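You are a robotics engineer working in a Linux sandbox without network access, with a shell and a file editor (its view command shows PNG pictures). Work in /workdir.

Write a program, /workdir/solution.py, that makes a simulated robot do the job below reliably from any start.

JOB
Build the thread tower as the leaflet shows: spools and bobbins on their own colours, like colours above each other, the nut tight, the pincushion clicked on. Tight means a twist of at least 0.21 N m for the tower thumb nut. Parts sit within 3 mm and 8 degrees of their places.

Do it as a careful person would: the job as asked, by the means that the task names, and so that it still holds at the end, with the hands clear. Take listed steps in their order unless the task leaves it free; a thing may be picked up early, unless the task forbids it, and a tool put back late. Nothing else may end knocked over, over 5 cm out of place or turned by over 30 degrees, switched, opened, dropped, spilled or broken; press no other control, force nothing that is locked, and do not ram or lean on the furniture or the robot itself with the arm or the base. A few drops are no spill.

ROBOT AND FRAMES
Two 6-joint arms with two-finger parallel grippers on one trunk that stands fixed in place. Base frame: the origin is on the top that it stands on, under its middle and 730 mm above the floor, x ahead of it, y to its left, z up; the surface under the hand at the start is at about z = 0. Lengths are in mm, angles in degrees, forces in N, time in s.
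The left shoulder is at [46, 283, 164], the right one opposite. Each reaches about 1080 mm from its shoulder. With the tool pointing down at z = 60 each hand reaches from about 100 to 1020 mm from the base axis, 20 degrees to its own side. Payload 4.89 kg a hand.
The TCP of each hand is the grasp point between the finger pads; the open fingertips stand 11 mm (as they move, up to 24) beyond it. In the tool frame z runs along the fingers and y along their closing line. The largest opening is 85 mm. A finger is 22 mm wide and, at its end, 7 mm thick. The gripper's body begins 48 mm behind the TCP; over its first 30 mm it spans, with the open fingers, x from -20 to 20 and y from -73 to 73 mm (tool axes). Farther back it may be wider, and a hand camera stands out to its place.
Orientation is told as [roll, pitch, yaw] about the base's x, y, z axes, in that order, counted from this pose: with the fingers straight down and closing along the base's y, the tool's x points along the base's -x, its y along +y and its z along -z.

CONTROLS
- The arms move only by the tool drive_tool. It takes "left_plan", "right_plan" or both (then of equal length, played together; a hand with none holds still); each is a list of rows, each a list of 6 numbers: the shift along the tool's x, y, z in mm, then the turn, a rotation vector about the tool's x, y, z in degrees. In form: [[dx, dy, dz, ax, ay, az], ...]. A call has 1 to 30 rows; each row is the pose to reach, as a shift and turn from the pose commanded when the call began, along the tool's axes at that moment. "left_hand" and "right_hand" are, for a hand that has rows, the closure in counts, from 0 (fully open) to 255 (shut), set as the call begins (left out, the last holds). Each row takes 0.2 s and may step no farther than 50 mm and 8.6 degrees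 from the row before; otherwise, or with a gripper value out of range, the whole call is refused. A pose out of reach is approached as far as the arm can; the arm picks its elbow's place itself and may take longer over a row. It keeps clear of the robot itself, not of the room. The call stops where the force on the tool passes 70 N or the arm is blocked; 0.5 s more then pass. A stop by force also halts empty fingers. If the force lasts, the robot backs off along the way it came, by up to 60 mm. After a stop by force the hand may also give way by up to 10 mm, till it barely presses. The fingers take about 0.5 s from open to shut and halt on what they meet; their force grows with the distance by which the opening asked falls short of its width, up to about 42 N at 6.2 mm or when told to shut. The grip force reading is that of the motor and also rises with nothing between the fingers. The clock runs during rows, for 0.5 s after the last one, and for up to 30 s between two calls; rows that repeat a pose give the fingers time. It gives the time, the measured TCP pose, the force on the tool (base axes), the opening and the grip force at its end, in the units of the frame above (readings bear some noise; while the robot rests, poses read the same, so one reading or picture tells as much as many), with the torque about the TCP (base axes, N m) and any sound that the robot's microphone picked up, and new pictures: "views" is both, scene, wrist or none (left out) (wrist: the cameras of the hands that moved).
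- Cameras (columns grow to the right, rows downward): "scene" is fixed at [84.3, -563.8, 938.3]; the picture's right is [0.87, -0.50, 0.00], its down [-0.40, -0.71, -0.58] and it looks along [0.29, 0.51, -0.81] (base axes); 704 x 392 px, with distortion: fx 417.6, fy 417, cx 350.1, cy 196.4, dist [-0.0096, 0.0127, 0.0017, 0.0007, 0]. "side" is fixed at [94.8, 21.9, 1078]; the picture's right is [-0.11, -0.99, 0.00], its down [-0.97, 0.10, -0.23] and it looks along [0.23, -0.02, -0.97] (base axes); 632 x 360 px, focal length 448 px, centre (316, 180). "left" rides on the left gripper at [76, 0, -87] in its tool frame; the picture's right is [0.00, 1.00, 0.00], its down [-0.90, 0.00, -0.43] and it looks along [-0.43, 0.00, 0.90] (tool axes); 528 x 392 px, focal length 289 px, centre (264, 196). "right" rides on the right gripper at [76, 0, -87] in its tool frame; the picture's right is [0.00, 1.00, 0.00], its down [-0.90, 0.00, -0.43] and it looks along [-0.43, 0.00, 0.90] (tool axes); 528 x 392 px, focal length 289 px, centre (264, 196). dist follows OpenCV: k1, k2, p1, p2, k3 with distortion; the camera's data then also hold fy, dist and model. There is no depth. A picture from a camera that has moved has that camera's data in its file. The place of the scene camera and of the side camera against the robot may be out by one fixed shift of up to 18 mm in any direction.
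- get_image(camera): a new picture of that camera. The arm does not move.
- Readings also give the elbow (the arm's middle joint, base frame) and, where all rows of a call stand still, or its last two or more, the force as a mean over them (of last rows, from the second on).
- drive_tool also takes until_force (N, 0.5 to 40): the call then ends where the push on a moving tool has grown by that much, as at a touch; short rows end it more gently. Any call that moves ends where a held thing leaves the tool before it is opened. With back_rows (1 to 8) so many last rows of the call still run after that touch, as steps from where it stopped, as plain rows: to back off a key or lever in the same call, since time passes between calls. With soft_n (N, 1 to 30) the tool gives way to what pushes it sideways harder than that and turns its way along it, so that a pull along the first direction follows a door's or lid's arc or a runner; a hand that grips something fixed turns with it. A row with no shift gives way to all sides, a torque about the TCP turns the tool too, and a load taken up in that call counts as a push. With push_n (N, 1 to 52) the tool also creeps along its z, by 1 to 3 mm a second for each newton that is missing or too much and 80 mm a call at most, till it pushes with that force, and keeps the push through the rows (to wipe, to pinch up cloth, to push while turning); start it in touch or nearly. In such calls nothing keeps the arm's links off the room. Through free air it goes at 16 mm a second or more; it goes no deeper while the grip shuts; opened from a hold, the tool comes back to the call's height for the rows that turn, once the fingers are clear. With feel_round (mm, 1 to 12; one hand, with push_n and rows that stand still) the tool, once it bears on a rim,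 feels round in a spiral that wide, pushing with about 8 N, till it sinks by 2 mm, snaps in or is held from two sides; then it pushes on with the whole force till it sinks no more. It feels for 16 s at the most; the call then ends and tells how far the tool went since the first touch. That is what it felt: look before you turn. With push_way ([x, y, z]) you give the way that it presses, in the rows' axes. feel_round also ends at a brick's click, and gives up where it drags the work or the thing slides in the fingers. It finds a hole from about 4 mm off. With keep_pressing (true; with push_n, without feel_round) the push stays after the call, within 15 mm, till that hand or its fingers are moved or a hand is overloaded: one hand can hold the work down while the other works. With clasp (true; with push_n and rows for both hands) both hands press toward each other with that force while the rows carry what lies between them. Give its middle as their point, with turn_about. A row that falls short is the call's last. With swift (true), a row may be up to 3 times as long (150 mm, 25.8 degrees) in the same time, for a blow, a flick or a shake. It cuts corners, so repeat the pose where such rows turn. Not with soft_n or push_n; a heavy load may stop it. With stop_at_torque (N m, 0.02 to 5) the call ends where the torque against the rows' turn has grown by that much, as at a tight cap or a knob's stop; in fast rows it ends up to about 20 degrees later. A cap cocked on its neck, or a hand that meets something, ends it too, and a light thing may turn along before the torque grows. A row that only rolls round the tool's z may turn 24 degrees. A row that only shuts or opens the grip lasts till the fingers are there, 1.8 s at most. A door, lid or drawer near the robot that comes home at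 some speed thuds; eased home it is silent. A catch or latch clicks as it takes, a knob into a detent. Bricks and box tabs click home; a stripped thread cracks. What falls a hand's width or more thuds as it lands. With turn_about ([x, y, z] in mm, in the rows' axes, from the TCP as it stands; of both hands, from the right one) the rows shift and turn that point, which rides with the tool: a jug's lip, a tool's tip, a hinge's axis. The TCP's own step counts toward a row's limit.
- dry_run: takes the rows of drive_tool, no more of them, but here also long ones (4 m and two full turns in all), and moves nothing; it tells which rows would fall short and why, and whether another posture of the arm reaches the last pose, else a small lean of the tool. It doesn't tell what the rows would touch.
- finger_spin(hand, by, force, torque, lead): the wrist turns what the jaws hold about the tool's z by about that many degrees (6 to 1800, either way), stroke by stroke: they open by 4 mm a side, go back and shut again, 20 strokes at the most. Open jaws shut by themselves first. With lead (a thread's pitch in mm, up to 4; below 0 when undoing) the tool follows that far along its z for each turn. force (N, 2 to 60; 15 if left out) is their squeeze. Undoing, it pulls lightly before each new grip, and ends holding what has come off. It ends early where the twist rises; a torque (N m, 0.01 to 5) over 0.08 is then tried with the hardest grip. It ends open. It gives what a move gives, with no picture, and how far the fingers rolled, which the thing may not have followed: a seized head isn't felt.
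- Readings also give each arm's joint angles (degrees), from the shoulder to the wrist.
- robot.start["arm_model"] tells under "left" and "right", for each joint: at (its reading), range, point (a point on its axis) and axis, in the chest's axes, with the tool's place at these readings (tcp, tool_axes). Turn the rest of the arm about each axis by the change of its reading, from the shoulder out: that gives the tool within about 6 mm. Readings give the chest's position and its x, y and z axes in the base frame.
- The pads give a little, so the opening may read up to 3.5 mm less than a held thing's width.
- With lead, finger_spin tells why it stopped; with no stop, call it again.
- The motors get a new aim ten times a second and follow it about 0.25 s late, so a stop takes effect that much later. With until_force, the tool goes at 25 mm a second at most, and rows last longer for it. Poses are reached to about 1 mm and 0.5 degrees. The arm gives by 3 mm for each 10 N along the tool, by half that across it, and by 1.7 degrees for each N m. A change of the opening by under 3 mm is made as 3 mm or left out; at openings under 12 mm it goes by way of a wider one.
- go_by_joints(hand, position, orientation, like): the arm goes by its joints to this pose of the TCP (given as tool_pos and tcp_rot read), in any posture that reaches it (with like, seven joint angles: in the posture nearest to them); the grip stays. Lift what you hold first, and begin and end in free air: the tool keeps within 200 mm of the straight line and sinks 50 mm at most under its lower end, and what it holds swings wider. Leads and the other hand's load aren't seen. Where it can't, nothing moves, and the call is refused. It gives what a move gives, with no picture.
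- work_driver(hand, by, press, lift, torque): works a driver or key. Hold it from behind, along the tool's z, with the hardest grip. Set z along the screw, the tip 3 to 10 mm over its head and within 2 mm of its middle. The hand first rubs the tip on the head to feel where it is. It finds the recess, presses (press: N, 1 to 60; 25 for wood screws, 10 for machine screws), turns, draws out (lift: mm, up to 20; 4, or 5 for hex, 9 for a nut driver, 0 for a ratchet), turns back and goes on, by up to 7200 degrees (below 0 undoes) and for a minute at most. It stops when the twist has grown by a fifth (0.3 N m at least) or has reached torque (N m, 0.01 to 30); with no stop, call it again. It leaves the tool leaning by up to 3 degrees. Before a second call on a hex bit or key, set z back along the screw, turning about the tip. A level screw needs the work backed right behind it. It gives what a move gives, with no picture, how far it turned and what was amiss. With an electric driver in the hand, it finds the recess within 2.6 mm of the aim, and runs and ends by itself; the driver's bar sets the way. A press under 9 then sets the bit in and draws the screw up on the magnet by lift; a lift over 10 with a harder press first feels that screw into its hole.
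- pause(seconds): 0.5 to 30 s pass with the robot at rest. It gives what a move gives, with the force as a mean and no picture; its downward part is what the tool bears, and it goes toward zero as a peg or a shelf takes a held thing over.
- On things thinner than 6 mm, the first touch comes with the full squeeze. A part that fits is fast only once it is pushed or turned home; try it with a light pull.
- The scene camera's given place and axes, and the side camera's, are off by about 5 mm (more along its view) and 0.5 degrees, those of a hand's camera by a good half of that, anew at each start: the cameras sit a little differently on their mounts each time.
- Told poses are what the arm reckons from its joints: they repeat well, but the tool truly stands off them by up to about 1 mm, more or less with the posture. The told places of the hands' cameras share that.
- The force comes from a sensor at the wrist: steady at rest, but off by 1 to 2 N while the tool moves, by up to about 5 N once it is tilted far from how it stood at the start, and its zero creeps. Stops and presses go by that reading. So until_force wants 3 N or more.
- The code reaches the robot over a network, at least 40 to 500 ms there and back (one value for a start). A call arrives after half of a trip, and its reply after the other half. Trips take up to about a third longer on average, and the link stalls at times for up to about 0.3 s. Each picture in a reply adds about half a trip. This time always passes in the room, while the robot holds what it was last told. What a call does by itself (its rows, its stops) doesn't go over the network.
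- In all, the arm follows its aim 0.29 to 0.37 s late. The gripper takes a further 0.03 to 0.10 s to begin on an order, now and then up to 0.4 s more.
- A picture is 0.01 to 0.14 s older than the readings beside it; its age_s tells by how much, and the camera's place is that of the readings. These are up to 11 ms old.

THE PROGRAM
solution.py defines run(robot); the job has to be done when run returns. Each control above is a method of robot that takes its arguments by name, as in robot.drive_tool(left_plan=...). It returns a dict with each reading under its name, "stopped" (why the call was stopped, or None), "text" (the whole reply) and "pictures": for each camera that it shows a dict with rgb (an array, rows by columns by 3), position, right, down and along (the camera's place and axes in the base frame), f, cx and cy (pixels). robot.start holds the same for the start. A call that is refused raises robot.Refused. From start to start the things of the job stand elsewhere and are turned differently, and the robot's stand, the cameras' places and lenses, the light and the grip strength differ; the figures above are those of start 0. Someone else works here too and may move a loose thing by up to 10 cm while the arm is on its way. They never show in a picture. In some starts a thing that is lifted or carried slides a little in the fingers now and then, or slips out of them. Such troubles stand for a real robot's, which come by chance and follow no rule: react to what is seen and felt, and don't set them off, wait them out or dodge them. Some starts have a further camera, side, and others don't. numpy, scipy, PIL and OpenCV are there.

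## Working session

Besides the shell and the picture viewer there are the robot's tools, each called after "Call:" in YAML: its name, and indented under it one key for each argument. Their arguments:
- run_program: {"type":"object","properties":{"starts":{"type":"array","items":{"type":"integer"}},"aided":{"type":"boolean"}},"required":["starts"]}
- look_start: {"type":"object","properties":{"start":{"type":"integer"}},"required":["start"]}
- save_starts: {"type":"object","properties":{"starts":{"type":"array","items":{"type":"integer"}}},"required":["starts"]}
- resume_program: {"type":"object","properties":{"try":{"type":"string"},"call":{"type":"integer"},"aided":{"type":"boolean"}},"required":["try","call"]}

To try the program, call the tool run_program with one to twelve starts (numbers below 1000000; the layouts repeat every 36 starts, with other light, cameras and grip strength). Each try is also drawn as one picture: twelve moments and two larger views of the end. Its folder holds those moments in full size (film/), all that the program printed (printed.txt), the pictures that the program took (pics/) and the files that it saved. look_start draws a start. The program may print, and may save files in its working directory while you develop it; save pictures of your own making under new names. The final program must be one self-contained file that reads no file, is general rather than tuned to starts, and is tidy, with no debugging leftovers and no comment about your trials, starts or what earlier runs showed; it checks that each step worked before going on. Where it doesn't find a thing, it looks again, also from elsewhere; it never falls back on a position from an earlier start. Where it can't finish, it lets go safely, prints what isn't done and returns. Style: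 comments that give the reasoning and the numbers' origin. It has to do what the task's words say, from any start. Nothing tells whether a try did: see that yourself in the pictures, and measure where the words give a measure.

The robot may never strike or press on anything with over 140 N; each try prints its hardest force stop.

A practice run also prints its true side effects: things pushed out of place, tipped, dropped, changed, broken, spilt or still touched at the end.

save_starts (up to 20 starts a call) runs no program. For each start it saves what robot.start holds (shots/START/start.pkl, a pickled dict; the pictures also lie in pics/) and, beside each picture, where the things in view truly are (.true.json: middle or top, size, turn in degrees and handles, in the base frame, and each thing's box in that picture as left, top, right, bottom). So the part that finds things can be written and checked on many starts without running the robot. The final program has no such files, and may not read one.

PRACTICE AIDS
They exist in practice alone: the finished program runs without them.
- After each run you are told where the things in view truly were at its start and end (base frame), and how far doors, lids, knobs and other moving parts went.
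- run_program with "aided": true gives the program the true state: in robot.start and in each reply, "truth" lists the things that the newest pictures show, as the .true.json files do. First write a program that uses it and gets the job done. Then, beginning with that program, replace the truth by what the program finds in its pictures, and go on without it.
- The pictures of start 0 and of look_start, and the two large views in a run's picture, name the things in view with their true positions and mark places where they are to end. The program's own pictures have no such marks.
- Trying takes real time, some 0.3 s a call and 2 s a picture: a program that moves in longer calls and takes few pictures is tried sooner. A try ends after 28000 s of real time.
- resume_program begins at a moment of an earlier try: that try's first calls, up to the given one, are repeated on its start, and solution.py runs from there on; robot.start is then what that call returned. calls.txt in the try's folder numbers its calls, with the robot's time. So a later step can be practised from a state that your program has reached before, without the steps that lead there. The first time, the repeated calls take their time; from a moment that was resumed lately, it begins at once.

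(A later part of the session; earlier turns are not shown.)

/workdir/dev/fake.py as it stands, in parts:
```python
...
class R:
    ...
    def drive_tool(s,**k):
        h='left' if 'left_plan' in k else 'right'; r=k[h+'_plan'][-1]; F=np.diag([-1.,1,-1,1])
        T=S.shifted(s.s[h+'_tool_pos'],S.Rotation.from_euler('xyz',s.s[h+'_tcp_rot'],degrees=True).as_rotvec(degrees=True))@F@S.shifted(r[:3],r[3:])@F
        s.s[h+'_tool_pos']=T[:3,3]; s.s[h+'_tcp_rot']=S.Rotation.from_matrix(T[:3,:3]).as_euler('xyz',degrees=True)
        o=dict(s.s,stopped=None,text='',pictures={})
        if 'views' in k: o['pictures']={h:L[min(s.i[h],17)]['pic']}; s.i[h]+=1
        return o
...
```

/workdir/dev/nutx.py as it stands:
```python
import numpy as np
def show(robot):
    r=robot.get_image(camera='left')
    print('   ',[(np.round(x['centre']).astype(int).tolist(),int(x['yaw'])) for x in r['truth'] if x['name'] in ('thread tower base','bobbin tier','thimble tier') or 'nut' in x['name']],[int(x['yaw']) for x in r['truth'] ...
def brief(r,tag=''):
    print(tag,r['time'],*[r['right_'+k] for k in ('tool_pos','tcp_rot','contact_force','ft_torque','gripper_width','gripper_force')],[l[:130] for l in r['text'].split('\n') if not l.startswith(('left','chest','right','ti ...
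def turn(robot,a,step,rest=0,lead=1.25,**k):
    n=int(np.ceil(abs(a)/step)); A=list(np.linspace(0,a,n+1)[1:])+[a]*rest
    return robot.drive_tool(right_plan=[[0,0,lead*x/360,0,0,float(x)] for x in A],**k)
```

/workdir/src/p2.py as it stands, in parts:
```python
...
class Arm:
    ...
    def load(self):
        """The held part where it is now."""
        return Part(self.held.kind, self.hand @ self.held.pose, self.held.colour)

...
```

Call:
resume_program:
  try: "019_start7"
  call: 439
  aided: true

```text
start 7: the program ran to its end; ended at 921 s after 34 calls; force stops 0; side effects: none; picture: runs/024_start7/film.png
truly, at the start (base frame, mm): thread tower base middle [305.0, -50.0, 93.0], turned -85.0 degrees; wooden spool middle [422.0, 326.0, 30.0], turned -90.0 degrees; matching bobbin middle [231.0, 319.0, 13.0], turned -178.0 degrees; wooden spool middle [407.0, 205.0, 30.0], turned -19.0 degrees; matching bobbin middle [296.0, 260.0, 13.0], turned -90.0 degrees; wooden spool middle [494.0, 194.0, 23.0], turned -82.0 degrees; matching bobbin middle [299.0, 204.0, 13.0], turned -140.0 degrees; wooden spool middle [310.0, 310.0, 30.0], turned 19.0 degrees; matching bobbin middle [494.0, 265.0, 6.0], turned 139.0 degrees; wooden spool middle [422.0, 260.0, 30.0], turned -90.0 degrees; matching bobbin middle [222.0, 172.0, 13.0], turned -17.0 degrees; wooden spool middle [358.0, 194.0, 30.0], turned -90.0 degrees; matching bobbin middle [248.0, 231.0, 13.0], turned 111.0 degrees; long column middle [436.0, 137.0, 39.0], turned -63.0 degrees; short column middle [364.0, 118.0, 21.0], turned -164.0 degrees; bobbin tier middle [412.0, -382.0, 20.0], turned -90.0 degrees
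truly, at the end (base frame, mm): thread tower base middle [305.0, -49.0, 93.0], turned -85.0 degrees; wooden spool middle [248.0, -90.0, 45.0], turned -96.0 degrees; matching bobbin middle [265.0, -78.0, 100.0], turned 121.0 degrees; wooden spool middle [369.0, -79.0, 45.0], turned 94.0 degrees; matching bobbin middle [350.0, -70.0, 100.0], turned -132.0 degrees; wooden spool middle [363.0, -9.0, 45.0], turned 19.0 degrees; matching bobbin middle [347.0, -20.0, 100.0], turned 136.0 degrees; wooden spool middle [299.0, 20.0, 45.0], turned -89.0 degrees; matching bobbin middle [301.0, 0.0, 100.0], turned -33.0 degrees; wooden spool middle [241.0, -20.0, 45.0], turned -91.0 degrees; matching bobbin middle [260.0, -29.0, 100.0], turned 113.0 degrees; long column middle [305.0, -49.0, 54.0], turned -64.0 degrees; short column middle [305.0, -49.0, 126.0], turned -163.0 degrees; bobbin tier middle [305.0, -49.0, 99.0], turned -85.0 degrees; thimble tier middle [305.0, -49.0, 149.0], turned 94.0 degrees; steel thimble middle [260.0, 132.0, 18.0], turned -90.0 degrees
 188.9] [-0.6, -0.1, -20.8] [-0.6, -0.2, -1.2] [0.03, -0.06, 0.08] 29.7 29.4 []
85 888.2 [304.5, -49.0, 188.9] [-0.6, -0.1, -25.4] [0.0, -0.1, -0.7] [0.0, 0.01, 0.06] 29.7 29.8 []
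90 889.8 [304.5, -49.0, 188.9] [-0.6, -0.1, -30.5] [0.1, -0.1, -0.8] [0.04, 0.0, 0.06] 29.7 30.0 []
95 891.4 [304.5, -49.0, 188.9] [-0.7, -0.3, -35.6] [-1.2, 0.3, -0.3] [-0.05, -0.13, 0.1] 29.7 30.0 []
100 893.0 [304.5, -49.0, 188.9] [-0.6, -0.3, -40.8] [-0.1, -0.2, -0.6] [0.05, 0.02, 0.09] 29.7 30.1 []
105 894.6 [304.5, -49.0, 188.9] [-0.6, -0.3, -45.8] [-0.7, 0.3, -0.6] [-0.05, -0.07, 0.07] 29.7 29.8 []
110 896.3 [304.5, -49.0, 188.8] [-0.6, -0.3, -50.7] [0.6, 0.1, -0.5] [0.0, 0.13, 0.06] 29.7 29.8 []
115 897.9 [304.5, -49.0, 188.8] [-0.5, -0.4, -55.7] [-0.6, 0.5, -1.2] [-0.04, -0.08, 0.07] 29.7 29.5 []
120 899.5 [304.5, -48.9, 188.8] [-0.6, -0.8, -60.5] [-0.4, 0.4, -1.1] [0.04, -0.01, 0.1] 29.7 29.9 []
125 901.1 [304.5, -48.9, 188.7] [-0.4, -0.7, -65.6] [-0.3, 0.6, -0.7] [-0.11, 0.08, 0.07] 29.7 29.7 []
130 902.7 [304.5, -48.9, 188.7] [-0.4, -0.7, -70.6] [-1.3, 0.8, -0.4] [-0.13, -0.16, 0.07] 29.7 30.3 []
135 904.3 [304.5, -49.0, 188.7] [-0.3, -0.6, -75.7] [0.1, 0.1, -0.4] [-0.05, 0.17, 0.07] 29.7 30.0 []
140 906.0 [304.6, -49.0, 188.7] [-0.3, -0.6, -80.6] [-0.3, -0.5, -1.1] [0.07, -0.01, 0.08] 29.7 30.1 []
145 907.6 [304.6, -49.0, 188.6] [-0.3, -0.6, -85.5] [-0.8, -0.1, -0.5] [0.01, -0.06, 0.12] 29.7 29.9 []
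150 909.2 [304.5, -49.0, 188.6] [-0.2, -0.6, -90.2] [-0.4, -0.1, -0.6] [-0.03, 0.11, 0.15] 29.7 29.7 []
155 910.8 [304.5, -49.0, 188.6] [-0.1, -0.6, -95.4] [-0.1, 0.2, -0.7] [-0.04, 0.09, 0.23] 29.7 29.8 []
160 912.4 [304.6, -49.0, 188.6] [-0.1, -0.6, -100.4] [-0.9, -0.9, 0.1] [0.12, 0.13, 0.15] 29.7 29.8 []
165 914.0 [304.6, -49.0, 188.5] [-0.1, -0.7, -105.3] [-1.3, -0.4, -0.7] [0.02, -0.18, 0.35] 30.0 29.6 []
    [([305, -49, 93], -85), ([305, -49, 99], -85)] [121, -90, -140, 136, -33, 113]
 915.5 [304.6, -49.0, 188.5] [-0.1, -0.7, -105.4] [-0.6, 0.0, -0.9] [-0.04, -0.29, 0.2] 30.0 30.0 []
 916.7 [304.6, -49.0, 188.5] [-0.1, -0.7, -105.5] [-1.9, -0.4, -0.5] [-0.03, -0.19, 0.23] 30.0 30.0 []
 918.0 [304.6, -49.0, 188.4] [-0.1, -0.7, -105.5] [-1.1, -0.2, -1.0] [-0.04, -0.29, 0.21] 30.0 29.9 []
 919.2 [304.6, -49.0, 188.4] [-0.1, -0.7, -105.5] [-0.2, -0.8, -0.9] [0.11, 0.1, 0.01] 30.0 30.1 []
 920.6 [304.6, -49.1, 188.4] [-0.1, -0.7, -105.5] [-0.9, -0.2, -0.9] [0.04, -0.1, 0.06] 44.8 0.1 []
    [([305, -49, 93], -85), ([305, -49, 99], -85)] [121, -90, -132, 136, -33, 113]
```

```bash
cd /workdir && head -22 runs/024_start7/printed.txt | cut -c1-200
```

```text
 868.9 [304.3, -49.2, 189.0] [-0.4, 0.5, 59.5] [0.2, 0.0, -0.9] [0.0, 0.06, 0.05] 44.5 0.0 []
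 870.3 [304.4, -49.0, 189.2] [-0.4, 0.5, 59.5] [-1.2, 0.7, -0.9] [0.04, -0.01, 0.06] 29.7 29.7 []
15 872.7 [304.5, -49.0, 189.2] [-0.4, 0.5, 44.2] [-0.8, 0.0, -0.4] [0.0, -0.08, 0.05] 29.7 29.2 []
30 875.2 [304.5, -49.0, 189.1] [-0.4, 0.5, 29.6] [-0.9, 0.2, -0.4] [-0.04, -0.1, 0.06] 29.7 29.9 []
45 877.6 [304.5, -49.1, 189.1] [-0.5, 0.3, 14.3] [0.4, 1.6, -0.5] [-0.23, 0.09, 0.05] 29.7 29.6 []
60 880.0 [304.5, -49.1, 189.0] [-0.5, 0.2, -0.8] [-0.6, 0.8, -0.4] [-0.1, -0.04, 0.06] 29.7 29.6 []
65 881.7 [304.4, -49.0, 189.0] [-0.6, -0.1, -5.7] [-0.4, 0.5, -1.0] [-0.07, -0.03, 0.07] 29.7 29.5 []
70 883.3 [304.5, -49.0, 189.0] [-0.6, -0.1, -10.7] [-0.3, -0.2, -1.0] [0.03, -0.02, 0.06] 29.7 29.8 []
75 885.0 [304.5, -49.0, 189.0] [-0.6, -0.1, -15.7] [0.1, 0.2, -1.0] [0.01, 0.04, 0.06] 29.7 29.6 []
80 886.6 [304.5, -49.0, 188.9] [-0.6, -0.1, -20.8] [-0.6, -0.2, -1.2] [0.03, -0.06, 0.08] 29.7 29.4 []
85 888.2 [304.5, -49.0, 188.9] [-0.6, -0.1, -25.4] [0.0, -0.1, -0.7] [0.0, 0.01, 0.06] 29.7 29.8 []
90 889.8 [304.5, -49.0, 188.9] [-0.6, -0.1, -30.5] [0.1, -0.1, -0.8] [0.04, 0.0, 0.06] 29.7 30.0 []
95 891.4 [304.5, -49.0, 188.9] [-0.7, -0.3, -35.6] [-1.2, 0.3, -0.3] [-0.05, -0.13, 0.1] 29.7 30.0 []
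100 893.0 [304.5, -49.0, 188.9] [-0.6, -0.3, -40.8] [-0.1, -0.2, -0.6] [0.05, 0.02, 0.09] 29.7 30.1 []
105 894.6 [304.5, -49.0, 188.9] [-0.6, -0.3, -45.8] [-0.7, 0.3, -0.6] [-0.05, -0.07, 0.07] 29.7 29.8 []
110 896.3 [304.5, -49.0, 188.8] [-0.6, -0.3, -50.7] [0.6, 0.1, -0.5] [0.0, 0.13, 0.06] 29.7 29.8 []
115 897.9 [304.5, -49.0, 188.8] [-0.5, -0.4, -55.7] [-0.6, 0.5, -1.2] [-0.04, -0.08, 0.07] 29.7 29.5 []
120 899.5 [304.5, -48.9, 188.8] [-0.6, -0.8, -60.5] [-0.4, 0.4, -1.1] [0.04, -0.01, 0.1] 29.7 29.9 []
125 901.1 [304.5, -48.9, 188.7] [-0.4, -0.7, -65.6] [-0.3, 0.6, -0.7] [-0.11, 0.08, 0.07] 29.7 29.7 []
130 902.7 [304.5, -48.9, 188.7] [-0.4, -0.7, -70.6] [-1.3, 0.8, -0.4] [-0.13, -0.16, 0.07] 29.7 30.3 []
135 904.3 [304.5, -49.0, 188.7] [-0.3, -0.6, -75.7] [0.1, 0.1, -0.4] [-0.05, 0.17, 0.07] 29.7 30.0 []
140 906.0 [304.6, -49.0, 188.7] [-0.3, -0.6, -80.6] [-0.3, -0.5, -1.1] [0.07, -0.01, 0.08] 29.7 30.1 []
```

```bash
cd /workdir && python3 - <<'E'
import pickle,numpy as np
L=pickle.load(open('runs/019_start7/log.pkl','rb'))
for i in (422,428,433,436,442,446,452,457):
    t=L[i][2]['truth']; print(i,len(t),sorted(set(x['name'] for x in t)))
    for x in t:
        if 'nut' in x['name']: print('   ',x)
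E
cat dev/nutx.py - > solution.py <<'E'
def run(robot):
    brief(robot.drive_tool(right_plan=[[0]*6]*2,right_hand=255))
    tot=0
    for a in [3]*18:
        tot+=a
        r=turn(robot,a,1.5,2)
        T=[r['right_ft_torque'][2]]+[robot.pause(seconds=0.5)['right_ft_torque'][2] for i in range(3)]
        print(tot,T)
        if np.mean(T)>0.4: break
    show(robot)
    brief(robot.drive_tool(right_plan=[[0]*6]*2,right_hand=120))
    show(robot)
E
```

```text
422 16 ['bobbin tier', 'long column', 'matching bobbin', 'short column', 'thread tower base', 'wooden spool']
428 16 ['bobbin tier', 'long column', 'matching bobbin', 'short column', 'thread tower base', 'wooden spool']
433 16 ['bobbin tier', 'long column', 'matching bobbin', 'short column', 'thread tower base', 'wooden spool']
436 16 ['bobbin tier', 'long column', 'matching bobbin', 'short column', 'thread tower base', 'wooden spool']
442 16 ['bobbin tier', 'long column', 'matching bobbin', 'short column', 'thread tower base', 'wooden spool']
446 16 ['bobbin tier', 'long column', 'matching bobbin', 'short column', 'thread tower base', 'wooden spool']
452 16 ['bobbin tier', 'long column', 'matching bobbin', 'short column', 'thread tower base', 'wooden spool']
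457 16 ['bobbin tier', 'long column', 'matching bobbin', 'short column', 'thread tower base', 'wooden spool']
```

Call:
resume_program:
  try: "019_start7"
  call: 440
  aided: true

```text
start 7: the program ran to its end; ended at 992 s after 76 calls; force stops 0; side effects: none; picture: runs/025_start7/film.png
truly, at the start (base frame, mm): thread tower base middle [305.0, -50.0, 93.0], turned -85.0 degrees; wooden spool middle [422.0, 326.0, 30.0], turned -90.0 degrees; matching bobbin middle [231.0, 319.0, 13.0], turned -178.0 degrees; wooden spool middle [407.0, 205.0, 30.0], turned -19.0 degrees; matching bobbin middle [296.0, 260.0, 13.0], turned -90.0 degrees; wooden spool middle [494.0, 194.0, 23.0], turned -82.0 degrees; matching bobbin middle [299.0, 204.0, 13.0], turned -140.0 degrees; wooden spool middle [310.0, 310.0, 30.0], turned 19.0 degrees; matching bobbin middle [494.0, 265.0, 6.0], turned 139.0 degrees; wooden spool middle [422.0, 260.0, 30.0], turned -90.0 degrees; matching bobbin middle [222.0, 172.0, 13.0], turned -17.0 degrees; wooden spool middle [358.0, 194.0, 30.0], turned -90.0 degrees; matching bobbin middle [248.0, 231.0, 13.0], turned 111.0 degrees; long column middle [436.0, 137.0, 39.0], turned -63.0 degrees; short column middle [364.0, 118.0, 21.0], turned -164.0 degrees; bobbin tier middle [412.0, -382.0, 20.0], turned -90.0 degrees
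truly, at the end (base frame, mm): thread tower base middle [305.0, -50.0, 93.0], turned -85.0 degrees; wooden spool middle [248.0, -90.0, 45.0], turned -97.0 degrees; matching bobbin middle [265.0, -78.0, 100.0], turned 121.0 degrees; wooden spool middle [369.0, -79.0, 45.0], turned 94.0 degrees; matching bobbin middle [399.0, -220.0, 17.0], turned 146.0 degrees; wooden spool middle [363.0, -10.0, 45.0], turned 19.0 degrees; matching bobbin middle [346.0, -21.0, 100.0], turned 136.0 degrees; wooden spool middle [299.0, 20.0, 45.0], turned -89.0 degrees; matching bobbin middle [301.0, 0.0, 100.0], turned -33.0 degrees; wooden spool middle [241.0, -20.0, 45.0], turned -91.0 degrees; matching bobbin middle [260.0, -29.0, 100.0], turned 113.0 degrees; long column middle [305.0, -50.0, 54.0], turned -64.0 degrees; short column middle [305.0, -49.0, 126.0], turned -163.0 degrees; bobbin tier middle [305.0, -50.0, 99.0], turned -85.0 degrees; thimble tier middle [305.0, -50.0, 149.0], turned 94.0 degrees; steel thimble middle [260.0, 132.0, 18.0], turned -90.0 degrees
 892.9 [304.6, -49.3, 187.8] [-0.5, -0.1, -43.5] [-1.5, -0.5, 2.5] [-0.11, 0.01, 0.12] 29.1 30.0 ['heard: thud']
3 [0.41, 0.37, 0.27, 0.28]
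6 [0.35, 0.25, 0.2, 0.17]
9 [0.35, 0.24, 0.25, 0.17]
12 [0.36, 0.26, 0.21, 0.19]
15 [0.28, 0.21, 0.23, 0.1]
18 [0.22, 0.18, 0.08, 0.09]
21 [0.18, 0.11, 0.07, 0.04]
24 [0.12, 0.07, 0.03, 0.02]
27 [0.11, 0.11, 0.03, 0.0]
30 [0.25, 0.27, 0.17, 0.23]
33 [0.33, 0.3, 0.15, 0.21]
36 [0.48, 0.31, 0.17, 0.28]
39 [0.36, 0.31, 0.23, 0.12]
42 [0.36, 0.19, 0.25, 0.13]
45 [0.34, 0.21, 0.12, 0.26]
48 [0.21, 0.16, 0.23, 0.11]
51 [0.18, 0.16, 0.09, -0.02]
54 [0.14, 0.15, 0.17, 0.04]
    [([305, -50, 93], -85), ([305, -50, 99], -85)] [121, -90, 146, 136, -33, 113]
 991.8 [304.3, -49.0, 188.2] [0.0, -0.5, -97.4] [0.1, 0.4, -0.9] [-0.09, 0.04, 0.05] 44.8 0.1 []
    [([305, -50, 93], -85), ([305, -50, 99], -85)] [121, -90, 146, 136, -33, 113]
```

```bash
cd /workdir && cat > dev/hops.py <<'E'
import pickle,numpy as np,sys,glob
for d in sorted(sum([glob.glob(f'/workdir/runs/{p}*') for p in sys.argv[1:]],[])):
    try: L=pickle.load(open(d+'/log.pkl','rb'))
    except Exception: continue
    known=[]; out=[]; spins=[i for i,l in enumerate(L) if l[0]=='finger_spin']
    for i,(n,k,o) in enumerate(L):
        if not isinstance(o,dict) or not o.get('truth'): continue
        for x in o['truth']:
            c=np.array(x['centre'])
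            if not(x['name']=='matching bobbin' and abs(c[2]-100)<1.1 or x['name']=='wooden spool' and abs(c[2]-45)<1.1): continue
            m=[q for q in known if np.linalg.norm(q[0]-c)<10]
            if not m: known.append([c,x['yaw'],i]); continue
            dy=(x['yaw']-m[0][1]+180)%360-180
            if abs(dy)>=3: out.append((x['name'][-6:],m[0][2],i,int(dy)))
            m[0][:]=[c,x['yaw'],i]
    print(d.split('/')[-1],'spins',spins,out)
E
python3 dev/hops.py 01
```

```text
Traceback (most recent call last):
  File "/workdir/dev/hops.py", line 5, in <module>
    known=[]; out=[]; spins=[i for i,l in enumerate(L) if l[0]=='finger_spin']
                                                          ~^^^
KeyError: 0
```

```bash
cd /workdir && python3 dev/hops.py 013 014 015 016 017 018 019 2>&1 | cut -c1-300
```

```text
Traceback (most recent call last):
  File "/workdir/dev/hops.py", line 5, in <module>
    known=[]; out=[]; spins=[i for i,l in enumerate(L) if l[0]=='finger_spin']
                                                          ~^^^
KeyError: 0
```

```bash
cd /workdir && python3 dev/hops.py 015 016 017 019 2>&1 | cut -c1-300
```

```text
015_start0 spins [366, 367, 368] []
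015_start14 spins [571, 572, 573] [('bobbin', 507, 514, 5), ('bobbin', 507, 514, 5), ('bobbin', 507, 514, 3), ('bobbin', 507, 514, 3), ('bobbin', 507, 514, 5), ('bobbin', 507, 514, 6)]
015_start3 spins [389, 390, 391] [('bobbin', 256, 263, 4), ('bobbin', 256, 263, 5), (' spool', 472, 486, 4), ('bobbin', 472, 486, 4), (' spool', 472, 486, 3), ('bobbin', 472, 486, 85)]
016_start1 spins [] []
016_start10 spins [390, 391, 392] []
016_start11 spins [] []
016_start12 spins [] [('bobbin', 381, 386, 9)]
016_start13 spins [] []
016_start2 spins [431, 432, 433] []
016_start4 spins [] []
016_start5 spins [449, 450, 451] [('bobbin', 355, 360, 6)]
016_start6 spins [] []
016_start7 spins [] []
016_start8 spins [] []
016_start9 spins [] []
017_start0 spins [] []
017_start10 spins [] []
017_start2 spins [] []
017_start5 spins [] []
019_start0 spins [345, 346, 347] []
019_start7 spins [438, 439, 440] []
```

```bash
cd /workdir && cat >> dev/nutx.py <<'E'
LAST={}
def watch(robot,tag):
    r=robot.get_image(camera='left')
    now=[(tuple(np.round(x['centre']).astype(int).tolist()),int(x['yaw']),x['tilt']) for x in r['truth'] if x['name'] in ('matching bobbin','thread tower base','bobbin tier')]
    old=LAST.get('s')
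    if old and len(old)==len(now):
        ch=[(a,b) for a,b in zip(old,now) if abs(a[1]-b[1])>1 or max(abs(p-q) for p,q in zip(a[0],b[0]))>1 or a[2]!=b[2]]
        if ch: print(tag,ch)
    elif old: print(tag,'count',now)
    LAST['s']=now
def jaws(robot,c): return robot.drive_tool(right_plan=[[0]*6],right_hand=c)
E
cat dev/nutx.py - > solution.py <<'E'
def run(robot):
    watch(robot,'')
    for i in range(7):
        r=robot.finger_spin(hand='right',by=1800,lead=1.25,torque=0.33)
        print(i,r['time'],r['right_tool_pos'],r['right_tcp_rot'],r.get('fingers rolled'),r.get('strokes'),(r['stopped'] or '')[:40])
        watch(robot,'  spin')
        jaws(robot,255); watch(robot,'  shut')
        r=turn(robot,-70,5); watch(robot,'  undo')
        r=jaws(robot,120); watch(robot,'  open')
        p=r['right_tool_pos']
        robot.drive_tool(right_plan=[[0,0,p[2]-188.8,0,0,a] for a in (20,40,60)])
E
```

```text
(no output)
```

Call:
resume_program:
  try: "019_start7"
  call: 439
  aided: true

```text
start 7: the program ran to its end; ended at 1114 s after 64 calls; force stops 0; side effects: none; picture: runs/026_start7/film.png
truly, at the start (base frame, mm): thread tower base middle [305.0, -50.0, 93.0], turned -85.0 degrees; wooden spool middle [422.0, 326.0, 30.0], turned -90.0 degrees; matching bobbin middle [231.0, 319.0, 13.0], turned -178.0 degrees; wooden spool middle [407.0, 205.0, 30.0], turned -19.0 degrees; matching bobbin middle [296.0, 260.0, 13.0], turned -90.0 degrees; wooden spool middle [494.0, 194.0, 23.0], turned -82.0 degrees; matching bobbin middle [299.0, 204.0, 13.0], turned -140.0 degrees; wooden spool middle [310.0, 310.0, 30.0], turned 19.0 degrees; matching bobbin middle [494.0, 265.0, 6.0], turned 139.0 degrees; wooden spool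 middle [422.0, 260.0, 30.0], turned -90.0 degrees; matching bobbin middle [222.0, 172.0, 13.0], turned -17.0 degrees; wooden spool middle [358.0, 194.0, 30.0], turned -90.0 degrees; matching bobbin middle [248.0, 231.0, 13.0], turned 111.0 degrees; long column middle [436.0, 137.0, 39.0], turned -63.0 degrees; short column middle [364.0, 118.0, 21.0], turned -164.0 degrees; bobbin tier middle [412.0, -382.0, 20.0], turned -90.0 degrees
truly, at the end (base frame, mm): thread tower base middle [306.0, -50.0, 93.0], turned -85.0 degrees; wooden spool middle [249.0, -91.0, 45.0], turned -96.0 degrees; matching bobbin middle [265.0, -79.0, 100.0], turned 122.0 degrees; wooden spool middle [312.0, -120.0, 45.0], turned -24.0 degrees; matching bobbin middle [332.0, -88.0, 104.0], turned -75.0 degrees; wooden spool middle [369.0, -81.0, 45.0], turned 93.0 degrees; matching bobbin middle [351.0, -70.0, 100.0], turned -140.0 degrees; wooden spool middle [364.0, -11.0, 45.0], turned 18.0 degrees; matching bobbin middle [346.0, -21.0, 100.0], turned 136.0 degrees; wooden spool middle [300.0, 19.0, 45.0], turned -89.0 degrees; matching bobbin middle [301.0, -1.0, 100.0], turned -31.0 degrees; wooden spool middle [242.0, -21.0, 45.0], turned -90.0 degrees; matching bobbin middle [260.0, -30.0, 100.0], turned 116.0 degrees; long column middle [306.0, -50.0, 54.0], turned -64.0 degrees; short column middle [306.0, -50.0, 126.0], turned -162.0 degrees; bobbin tier middle [306.0, -50.0, 99.0], turned -84.0 degrees
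0 891.9 [304.7, -49.3, 187.6] [-0.4, -0.2, -43.5] 129.0 3 the twist at the wrist rose to the torqu
1 936.5 [306.4, -50.4, 187.0] [-0.5, 0.0, -45.4] 145.0 5 the twist at the wrist rose to the torqu
  spin [(((265, -79, 100), 121, 0), ((266, -79, 100), 123, 0)), (((310, -99, 100), -90, 0), ((333, -88, 104), -74, 90)), (((260, -29, 100), 113, 0), ((261, -30, 100), 115, 0))]
2 960.5 [305.5, -49.7, 189.1] [-0.2, 0.4, -37.2] 39.0 2 the twist at the wrist rose to the torqu
3 995.4 [305.4, -50.1, 188.0] [0.2, 0.3, 13.4] 118.0 4 the twist at the wrist rose to the torqu
4 1045.8 [305.6, -49.6, 187.2] [-0.4, 0.3, -34.0] 418.0 5 the twist at the wrist rose to the torqu
5 1080.7 [305.5, -50.0, 188.0] [0.7, 0.3, 72.9] 141.0 4 the twist at the wrist rose to the torqu
6 1104.2 [305.3, -50.0, 188.9] [0.5, 0.1, 82.3] 39.0 2 the twist at the wrist rose to the torqu
```

```bash
cd /workdir && cat dev/nutx.py - > solution.py <<'E'
def run(robot):
    watch(robot,'')
    for i in range(24):
        a=i*np.pi+(i//2)*1.1; d=1.5*np.array([np.cos(a),np.sin(a)])
        robot.drive_tool(right_plan=[[d[0],d[1],0,0,0,0]])
        r=jaws(robot,255); watch(robot,'%d shut'%i)
        if i<6: print(r['right_tool_pos'],r['right_contact_force'])
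        r=jaws(robot,120); watch(robot,'%d open'%i)
        robot.drive_tool(right_plan=[[-d[0],-d[1],0,0,0,0]])
    show(robot)
E
```

```text
(no output)
```

Call:
resume_program:
  try: "019_start7"
  call: 439
  aided: true

```text
start 7: the program ran to its end; ended at 1005 s after 146 calls; force stops 0; side effects: none; picture: runs/027_start7/film.png
truly, at the start (base frame, mm): thread tower base middle [305.0, -50.0, 93.0], turned -85.0 degrees; wooden spool middle [422.0, 326.0, 30.0], turned -90.0 degrees; matching bobbin middle [231.0, 319.0, 13.0], turned -178.0 degrees; wooden spool middle [407.0, 205.0, 30.0], turned -19.0 degrees; matching bobbin middle [296.0, 260.0, 13.0], turned -90.0 degrees; wooden spool middle [494.0, 194.0, 23.0], turned -82.0 degrees; matching bobbin middle [299.0, 204.0, 13.0], turned -140.0 degrees; wooden spool middle [310.0, 310.0, 30.0], turned 19.0 degrees; matching bobbin middle [494.0, 265.0, 6.0], turned 139.0 degrees; wooden spool middle [422.0, 260.0, 30.0], turned -90.0 degrees; matching bobbin middle [222.0, 172.0, 13.0], turned -17.0 degrees; wooden spool middle [358.0, 194.0, 30.0], turned -90.0 degrees; matching bobbin middle [248.0, 231.0, 13.0], turned 111.0 degrees; long column middle [436.0, 137.0, 39.0], turned -63.0 degrees; short column middle [364.0, 118.0, 21.0], turned -164.0 degrees; bobbin tier middle [412.0, -382.0, 20.0], turned -90.0 degrees
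truly, at the end (base frame, mm): thread tower base middle [305.0, -50.0, 93.0], turned -85.0 degrees; wooden spool middle [248.0, -90.0, 45.0], turned -97.0 degrees; matching bobbin middle [265.0, -79.0, 100.0], turned 121.0 degrees; wooden spool middle [369.0, -79.0, 45.0], turned 94.0 degrees; matching bobbin middle [351.0, -71.0, 100.0], turned -140.0 degrees; wooden spool middle [363.0, -10.0, 45.0], turned 19.0 degrees; matching bobbin middle [346.0, -20.0, 100.0], turned 137.0 degrees; wooden spool middle [299.0, 20.0, 45.0], turned -89.0 degrees; matching bobbin middle [301.0, 0.0, 100.0], turned -32.0 degrees; wooden spool middle [241.0, -21.0, 45.0], turned -91.0 degrees; matching bobbin middle [260.0, -29.0, 100.0], turned 113.0 degrees; long column middle [305.0, -50.0, 54.0], turned -63.0 degrees; short column middle [305.0, -50.0, 126.0], turned -163.0 degrees; bobbin tier middle [305.0, -50.0, 99.0], turned -84.0 degrees; thimble tier middle [305.0, -50.0, 150.0], turned 95.0 degrees; steel thimble middle [260.0, 132.0, 18.0], turned -90.0 degrees
[304.9, -47.8, 188.6] [0.3, -0.2, -0.4]
[303.8, -50.7, 189.3] [-0.4, -0.3, -0.9]
[304.9, -48.5, 189.1] [-5.3, 0.8, -0.3]
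[304.0, -49.8, 189.5] [3.8, -1.3, -1.7]
[304.1, -49.8, 189.6] [-4.4, 2.0, 0.1]
[304.4, -48.3, 190.0] [2.8, -1.1, -0.4]
    [([305, -50, 93], -85), ([305, -50, 99], -84)] [121, -90, -140, 137, -32, 113]
```

```bash
cd /workdir && cat dev/nutx.py - > solution.py <<'E'
def run(robot):
    watch(robot,'')
    turn(robot,-200,20,lead=0)
    for i in range(14):
        r0=jaws(robot,255)
        if i: turn(robot,-50,5)
        else: turn(robot,100,10)
        for k in range(3):
            r=turn(robot,75,2.5,stop_at_torque=0.27)
            if r['stopped']: break
        print(i,k,r['right_tool_pos'],r['right_tcp_rot'],r0['right_ft_torque'][2],r['right_ft_torque'][2],r['right_contact_force'],r['right_gripper_width'],(r['stopped'] or 'NONE')[:160 if i<2 else 18])
        jaws(robot,120); watch(robot,'  open')
    show(robot)
E
```

```text
(no output)
```

Call:
resume_program:
  try: "019_start7"
  call: 439
  aided: true

```text
start 7: the program ran to its end; ended at 1042 s after 73 calls; force stops 0; side effects: none; picture: runs/028_start7/film.png
truly, at the start (base frame, mm): thread tower base middle [305.0, -50.0, 93.0], turned -85.0 degrees; wooden spool middle [422.0, 326.0, 30.0], turned -90.0 degrees; matching bobbin middle [231.0, 319.0, 13.0], turned -178.0 degrees; wooden spool middle [407.0, 205.0, 30.0], turned -19.0 degrees; matching bobbin middle [296.0, 260.0, 13.0], turned -90.0 degrees; wooden spool middle [494.0, 194.0, 23.0], turned -82.0 degrees; matching bobbin middle [299.0, 204.0, 13.0], turned -140.0 degrees; wooden spool middle [310.0, 310.0, 30.0], turned 19.0 degrees; matching bobbin middle [494.0, 265.0, 6.0], turned 139.0 degrees; wooden spool middle [422.0, 260.0, 30.0], turned -90.0 degrees; matching bobbin middle [222.0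, 172.0, 13.0], turned -17.0 degrees; wooden spool middle [358.0, 194.0, 30.0], turned -90.0 degrees; matching bobbin middle [248.0, 231.0, 13.0], turned 111.0 degrees; long column middle [436.0, 137.0, 39.0], turned -63.0 degrees; short column middle [364.0, 118.0, 21.0], turned -164.0 degrees; bobbin tier middle [412.0, -382.0, 20.0], turned -90.0 degrees
truly, at the end (base frame, mm): thread tower base middle [305.0, -50.0, 93.0], turned -85.0 degrees; wooden spool middle [248.0, -90.0, 45.0], turned -97.0 degrees; matching bobbin middle [264.0, -77.0, 100.0], turned 118.0 degrees; wooden spool middle [369.0, -79.0, 45.0], turned 94.0 degrees; matching bobbin middle [349.0, -72.0, 100.0], turned -135.0 degrees; wooden spool middle [363.0, -9.0, 45.0], turned 19.0 degrees; matching bobbin middle [347.0, -23.0, 100.0], turned 134.0 degrees; wooden spool middle [299.0, 20.0, 45.0], turned -89.0 degrees; matching bobbin middle [302.0, 0.0, 100.0], turned -35.0 degrees; wooden spool middle [241.0, -20.0, 45.0], turned -91.0 degrees; matching bobbin middle [261.0, -27.0, 100.0], turned 110.0 degrees; long column middle [305.0, -50.0, 54.0], turned -65.0 degrees; short column middle [305.0, -49.0, 126.0], turned -167.0 degrees; bobbin tier middle [305.0, -50.0, 99.0], turned -87.0 degrees; thimble tier middle [305.0, -50.0, 149.0], turned 90.0 degrees; steel thimble middle [260.0, 132.0, 18.0], turned -90.0 degrees
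0 0 [304.6, -49.0, 188.5] [-0.4, -0.4, -70.2] 0.06 -0.11 [-0.7, -0.3, -0.7] 29.7 stopped in row 25 (right hand): the torque grew by the amount asked; the commanded pose is now the measured one
1 0 [304.7, -49.2, 188.6] [-0.5, -0.3, -61.8] 0.04 -0.16 [0.0, 0.7, -0.1] 28.8 stopped in row 18 (right hand): the torque grew by the amount asked; the commanded pose is now the measured one
  open [(((351, -70, 100), -140, 0), ((350, -70, 100), -132, 0))]
2 0 [304.6, -49.2, 188.7] [-0.6, -0.5, -61.0] 0.08 -0.12 [-1.1, -0.8, -0.9] 28.8 stopped in row 21 
3 0 [304.6, -49.2, 188.8] [-0.7, -0.4, -62.0] 0.06 -0.19 [-0.6, 0.1, -0.6] 28.8 stopped in row 22 
4 0 [304.6, -49.1, 189.0] [-0.8, -0.4, -62.1] 0.04 -0.16 [-0.7, -0.3, -0.9] 28.8 stopped in row 21 
5 0 [304.5, -49.1, 189.1] [-0.7, -0.3, -62.7] 0.1 -0.08 [-0.2, 0.4, -0.4] 28.8 stopped in row 22 
6 0 [304.5, -49.1, 189.2] [-0.6, -0.1, -63.5] 0.06 -0.15 [-0.8, 0.2, -0.6] 28.8 stopped in row 22 
7 0 [304.4, -49.2, 189.3] [-0.5, 0.0, -61.4] 0.03 -0.18 [-1.6, 0.7, 0.4] 28.8 stopped in row 21 
8 0 [304.4, -49.2, 189.5] [-0.5, 0.0, -62.0] 0.07 -0.18 [-0.3, 1.1, -0.6] 28.8 stopped in row 21 
9 0 [304.3, -49.2, 189.5] [-0.4, 0.1, -62.5] 0.03 -0.16 [-0.5, 0.6, -1.0] 28.8 stopped in row 22 
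10 0 [304.2, -49.2, 189.6] [-0.2, 0.3, -61.2] 0.05 -0.07 [-0.4, 0.5, -1.1] 28.8 stopped in row 21 
11 0 [304.2, -49.3, 189.7] [-0.1, 0.4, -61.9] 0.02 -0.19 [0.1, 0.0, -0.3] 28.8 stopped in row 21 
12 0 [304.0, -49.2, 189.7] [0.0, 0.4, -62.9] 0.05 -0.14 [-0.5, 0.5, -0.5] 28.8 stopped in row 22 
13 0 [303.9, -49.1, 189.8] [0.1, 0.2, -61.7] 0.02 -0.19 [-0.3, -0.2, -0.1] 28.8 stopped in row 21 
    [([305, -50, 93], -85), ([305, -50, 99], -87)] [118, -93, -135, 134, -35, 110]
```

```bash
cd /workdir && cat >> dev/nutx.py <<'E'
def aimleft(robot):
    robot.drive_tool(left_plan=[[0,0,-27*i,0,0,0] for i in range(1,6)])
    r=robot.drive_tool(left_plan=[[0,0,0,0,-6.2*i,0] for i in range(1,11)]); print(r['left_tool_pos'],r['left_tcp_rot'],r['stopped'])
def nut(robot):
    r=robot.get_image(camera='left')
    return [(x['name'][-4:],float(x['centre'][2]),float(x['yaw'])) for x in r['truth'] if x['name'] in ('thread tower base','thimble tier') or 'nut' in x['name']]
E
cat dev/nutx.py - > solution.py <<'E'
def run(robot):
    aimleft(robot); print(nut(robot))
    turn(robot,-200,20,lead=0)
    r=jaws(robot,255); print(r['right_tcp_rot'][2],nut(robot))
    r=turn(robot,60,10); print(r['right_tcp_rot'][2],nut(robot))
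    for t in (0.06,0.1,0.15,0.21,0.27,0.35,0.45):
        r=turn(robot,60,2,stop_at_torque=t)
        print(t,r['right_tcp_rot'][2],r['right_ft_torque'][2],r['right_gripper_width'],(r['stopped'] or 'NONE')[:18],nut(robot))
        r=turn(robot,-30,5); print('    back',r['right_tcp_rot'][2],nut(robot)[-1])
    jaws(robot,120)
    r=robot.finger_spin(hand='right',by=1800,lead=1.25,torque=0.33); print(r['stopped'],nut(robot))
E
```

```text
(no output)
```

Call:
resume_program:
  try: "019_start7"
  call: 439
  aided: true

```text
start 7: the program ran to its end; ended at 954 s after 39 calls; force stops 0; side effects: none; picture: runs/029_start7/film.png
truly, at the start (base frame, mm): thread tower base middle [305.0, -50.0, 93.0], turned -85.0 degrees; wooden spool middle [422.0, 326.0, 30.0], turned -90.0 degrees; matching bobbin middle [231.0, 319.0, 13.0], turned -178.0 degrees; wooden spool middle [407.0, 205.0, 30.0], turned -19.0 degrees; matching bobbin middle [296.0, 260.0, 13.0], turned -90.0 degrees; wooden spool middle [494.0, 194.0, 23.0], turned -82.0 degrees; matching bobbin middle [299.0, 204.0, 13.0], turned -140.0 degrees; wooden spool middle [310.0, 310.0, 30.0], turned 19.0 degrees; matching bobbin middle [494.0, 265.0, 6.0], turned 139.0 degrees; wooden spool middle [422.0, 260.0, 30.0], turned -90.0 degrees; matching bobbin middle [222.0, 172.0, 13.0], turned -17.0 degrees; wooden spool middle [358.0, 194.0, 30.0], turned -90.0 degrees; matching bobbin middle [248.0, 231.0, 13.0], turned 111.0 degrees; long column middle [436.0, 137.0, 39.0], turned -63.0 degrees; short column middle [364.0, 118.0, 21.0], turned -164.0 degrees; bobbin tier middle [412.0, -382.0, 20.0], turned -90.0 degrees
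truly, at the end (base frame, mm): thread tower base middle [305.0, -49.0, 93.0], turned -85.0 degrees; wooden spool middle [248.0, -90.0, 45.0], turned -96.0 degrees; wooden spool middle [369.0, -79.0, 45.0], turned 94.0 degrees; wooden spool middle [363.0, -9.0, 45.0], turned 19.0 degrees; matching bobbin middle [347.0, -21.0, 100.0], turned 136.0 degrees; wooden spool middle [299.0, 20.0, 45.0], turned -89.0 degrees; matching bobbin middle [301.0, 0.0, 100.0], turned -33.0 degrees; wooden spool middle [241.0, -20.0, 45.0], turned -91.0 degrees; matching bobbin middle [260.0, -29.0, 100.0], turned 112.0 degrees; bobbin tier middle [305.0, -49.0, 99.0], turned -85.0 degrees; thimble tier middle [305.0, -49.0, 149.0], turned 94.0 degrees; steel thimble middle [260.0, 132.0, 18.0], turned -90.0 degrees; steel thimble middle [363.0, -280.0, 18.0], turned -138.0 degrees; tower thumb nut middle [305.0, -49.0, 166.0], turned 65.0 degrees; pincushion middle [420.0, -240.0, 30.0], turned -90.0 degrees; tower parts tray middle [350.0, -320.0, 6.0], turned -90.0 degrees
[406.5, 437.1, 410.2] [1.6, -77.0, -101.4] None
[('base', 93.0, -85.0), ('tier', 150.0, 95.0)]
89.5 [('base', 93.0, -85.0), ('tier', 150.0, 95.0)]
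29.2 [('base', 93.0, -85.0), ('tier', 150.0, 95.0)]
0.06 13.3 0.04 29.7 stopped in row 10  [('base', 93.0, -85.0), ('tier', 150.0, 95.0)]
    back 43.4 ('tier', 150.0, 95.0)
0.1 -16.2 0.09 29.7 NONE [('base', 93.0, -85.0), ('tier', 150.0, 95.0)]
    back 13.6 ('tier', 150.0, 95.0)
0.15 -46.3 0.11 29.7 NONE [('base', 93.0, -85.0), ('tier', 149.0, 95.0)]
    back -16.5 ('tier', 150.0, 95.0)
0.21 -69.0 -0.11 29.7 stopped in row 27  [('base', 93.0, -85.0), ('tier', 149.0, 94.0)]
    back -38.5 ('tier', 149.0, 94.0)
0.27 -63.0 -0.12 29.1 stopped in row 13  [('base', 93.0, -85.0), ('tier', 149.0, 94.0)]
    back -32.6 ('tier', 149.0, 94.0)
0.35 -65.9 -0.08 29.1 stopped in row 18  [('base', 93.0, -85.0), ('tier', 149.0, 94.0)]
    back -35.5 ('tier', 149.0, 94.0)
0.45 -72.9 0.03 29.1 stopped in row 20  [('base', 93.0, -85.0), ('tier', 149.0, 94.0)]
    back -42.7 ('tier', 149.0, 94.0)
the twist at the wrist rose to the torque asked for [('base', 93.0, -85.0), ('tier', 149.0, 94.0)]
```

```bash
cd /workdir && python3 - <<'E'
import pickle,numpy as np,cv2,glob
ims=[]
for s in (0,3,7,11,14,18):
    S=pickle.load(open(f'shots/{s}/start.pkl','rb')); p=S['pictures']['scene']
    im=np.array(p['rgb'])[:,:,::-1].copy()
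    R=np.array([p['right'],p['down'],p['along']])
    def px(q):
        c=R@(np.array(q,float)-p['position']); return (int(p['cx']+p['f']*c[0]/c[2]),int(p['cy']+p['f']*c[1]/c[2]))
    for x,z,col in ((750,0,(0,0,255)),(700,0,(0,255,255)),(550,700,(255,0,0)),(550,600,(255,255,0))): cv2.line(im,px((x,-400,z)),px((x,700,z)),col,1)
    cv2.line(im,px((0,750,0)),px((750,750,0)),(0,0,255),1); cv2.line(im,px((-50,-300,0)),px((-50,750,0)),(0,0,255),1)
    ims.append(cv2.resize(im,(528,294)))
cv2.imwrite('tmp/a.png',np.vstack([np.hstack(ims[:3]),np.hstack(ims[3:])]))
for d in sorted(glob.glob('runs/01[56]_*')):
    L=pickle.load(open(d+'/log.pkl','rb'))
    print(d[5:],[max(o[s+'_gripper_force'] for n,k,o in L if isinstance(o,dict) and s+'_gripper_force' in o) for s in ('left','right')],end='; ')
E
grep "admit thimble" runs/019_*/trace.txt
```

```text
015_start0 [42.4, 42.2]; 015_start14 [39.6, 39.2]; 015_start3 [44.4, 44.6]; 016_start1 [28.5, 0.2]; 016_start10 [25.4, 25.2]; 016_start11 [27.5, 0.2]; 016_start12 [40.7, 40.4]; 016_start13 [35.4, 0.2]; 016_start2 [40.5, 40.4]; 016_start4 [34.7, 0.2]; 016_start5 [34.5, 34.5]; 016_start6 [29.6, 29.6]; 016_start7 [30.4, 0.2]; 016_start8 [28.4, 28.5]; 016_start9 [33.4, 33.5]; runs/019_start0/trace.txt:  37.7 #26 admit thimble tier [ 274.58 -243.14   16.  ] q 0.81 shown 3.21 tilt 0
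runs/019_start0/trace.txt:  37.7 #26 admit thimble [ 308.73 -384.39   18.  ] q 0.67 shown 4.00 tilt 0
runs/019_start0/trace.txt:  81.3 #52 admit thimble [303.15 123.8   18.  ] q 0.68 shown 4.00 tilt 0
runs/019_start7/trace.txt:  36.0 #26 admit thimble tier [ 266.88 -256.63   16.  ] q 0.84 shown 3.29 tilt 0
runs/019_start7/trace.txt:  36.0 #26 admit thimble [ 363.39 -278.91   18.  ] q 0.71 shown 4.00 tilt 0
runs/019_start7/trace.txt:  36.0 #26 admit thimble [ 521.73 -293.49   18.  ] q 0.52 shown 3.40 tilt 0
runs/019_start7/trace.txt:1035.7 #521 admit thimble [ 400.04 -219.2    14.99] q 0.78 shown 1.27 tilt 97
```

View /workdir/tmp/a.png

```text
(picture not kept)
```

```bash
cd /workdir && python3 - <<'E'
import pickle,numpy as np,cv2,glob
ims=[]
for s in range(20):
    S=pickle.load(open(f'shots/{s}/start.pkl','rb'))
    print(s,np.round(S['pictures']['scene']['position']),np.round(S['pictures']['side']['position']) if 'side' in S['pictures'] else '',S['left_tool_pos'],S['right_tool_pos'])
for s,c in ((0,'scene'),(7,'scene'),(0,'side')):
    S=pickle.load(open(f'shots/{s}/start.pkl','rb')); p=S['pictures'][c]
    im=np.array(p['rgb'])[:,:,::-1].copy()
    R=np.array([p['right'],p['down'],p['along']])
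    def px(q):
        c=R@(np.array(q,float)-p['position']); return (int(p['cx']+p['f']*c[0]/c[2]),int(p['cy']+p['f']*c[1]/c[2]))
    for z in range(500,800,50):
        cv2.line(im,px((550,-500,z)),px((550,400,z)),(0,0,255) if z%100 else (255,0,0),1); cv2.putText(im,str(z),px((550,-420 if c=='scene' else 0,z)),0,0.4,(0,0,255))
    ims.append(cv2.resize(im,(528,310)))
cv2.imwrite('tmp/a.png',np.hstack(ims))
E
```

```text
0 [  84. -564.  938.] [  95.   22. 1078.] [563.9, 235.5, 301.5] [531.3, -179.2, 324.0]
1 [ -1. 688. 635.] [  10.  171. 1026.] [499.0, 255.8, 272.8] [508.4, -237.5, 260.0]
2 [ 55. 668. 670.] [ -38.   70. 1034.] [567.2, 215.5, 283.1] [552.7, -238.1, 313.7]
3 [-88.   5. 824.] [ 175.  -29. 1151.] [620.4, 435.3, 286.8] [555.4, -80.3, 246.6]
4 [ 198.  774. 1125.] [ -18.  -38. 1035.] [570.8, 235.3, 315.4] [617.6, -341.9, 275.2]
5 [268. 830. 663.] [  19.  185. 1070.] [516.6, 389.2, 323.3] [554.6, -85.0, 351.2]
6 [101. 898. 641.] [ -20.  -54. 1066.] [552.4, 545.8, 257.1] [601.3, -68.2, 245.2]
7 [  30. -197. 1094.] [ 308.  353. 1424.] [632.2, 321.0, 344.3] [546.9, -238.5, 307.1]
8 [ 342. 1017. 1010.] [ -27.   -5. 1126.] [567.0, 428.3, 269.1] [544.3, -134.7, 333.0]
9 [ 17. 766. 426.] [  14.   11. 1054.] [600.8, 338.7, 260.5] [635.0, -218.6, 248.0]
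10 [ 179.  747. 1133.] [  42.  -95. 1057.] [538.1, 158.3, 345.8] [526.7, -193.4, 248.4]
11 [-217.  592.  768.] [ 232. -148. 1154.] [631.4, 421.9, 277.6] [557.4, -67.1, 344.8]
12 [-89.  -3. 824.] [138. 757. 532.] [505.2, 244.1, 315.9] [517.6, -216.0, 335.3]
13 [ 150.  772. 1085.] [ -5. 688. 516.] [498.8, 256.9, 330.6] [658.9, -236.9, 278.1]
14 [194. 696. 677.] [ -50.  -14. 1026.] [673.0, 257.4, 272.4] [510.0, -232.2, 255.4]
15 [403. 673. 635.] [  39. -141. 1078.] [543.5, 139.0, 269.8] [516.9, -217.8, 335.2]
16 [306. 735. 654.] [  26.  124. 1052.] [508.9, 236.2, 283.7] [630.1, -264.8, 277.3]
17 [ 29. 764. 721.] [  63. -162. 1120.] [555.8, 425.1, 333.8] [559.1, -49.5, 296.2]
18 [157. 684. 706.] [  35.   -4. 1073.] [519.3, 213.7, 282.4] [536.7, -163.7, 311.0]
19 [321. 711. 826.] [  48.  -84. 1141.] [694.7, 378.0, 261.3] [533.1, -174.7, 330.5]
```

View /workdir/tmp/a.png

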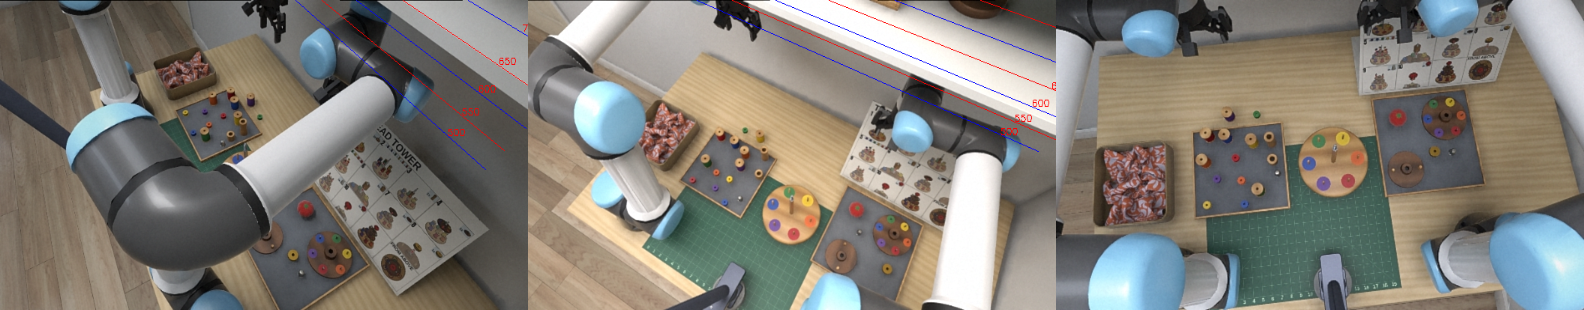

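```bash
cd /workdir && ls runs/029_start7/pics | head -4 && python3 - <<'E'
import json,numpy as np,cv2,glob,pickle
f=sorted(glob.glob('runs/029_start7/pics/*left.png'))[-1]
p=json.load(open(f[:-4]+'.json')); im=cv2.imread(f); print({k:v for k,v in p.items()})
def draw(im,p):
    R=np.array([p['right'],p['down'],p['along']])
    def px(q):
        c=R@(np.array(q,float)-p['position']); return (int(p['cx']+p['f']*c[0]/c[2]),int(p['cy']+p['f']*c[1]/c[2]))
    for x,z,col in ((385,729,(0,0,255)),(500,611,(255,0,0)),(550,560,(0,160,0))):
        cv2.line(im,px((x,-900,z)),px((x,100,z)),col,1)
    return im
cv2.imwrite('tmp/a.png',cv2.resize(draw(im,p),None,fx=1.3,fy=1.3))
E
```

```text
496_left.json
496_left.png
499_left.json
499_left.png
{'position': [424.5, 537.1, 355.5], 'right': [0.9852, -0.1714, 0.0052], 'down': [0.0317, 0.2123, 0.9767], 'along': [-0.1685, -0.962, 0.2146], 'f': 289.1, 'cx': 264.0, 'cy': 196.0, 'age_s': 0.02}
```

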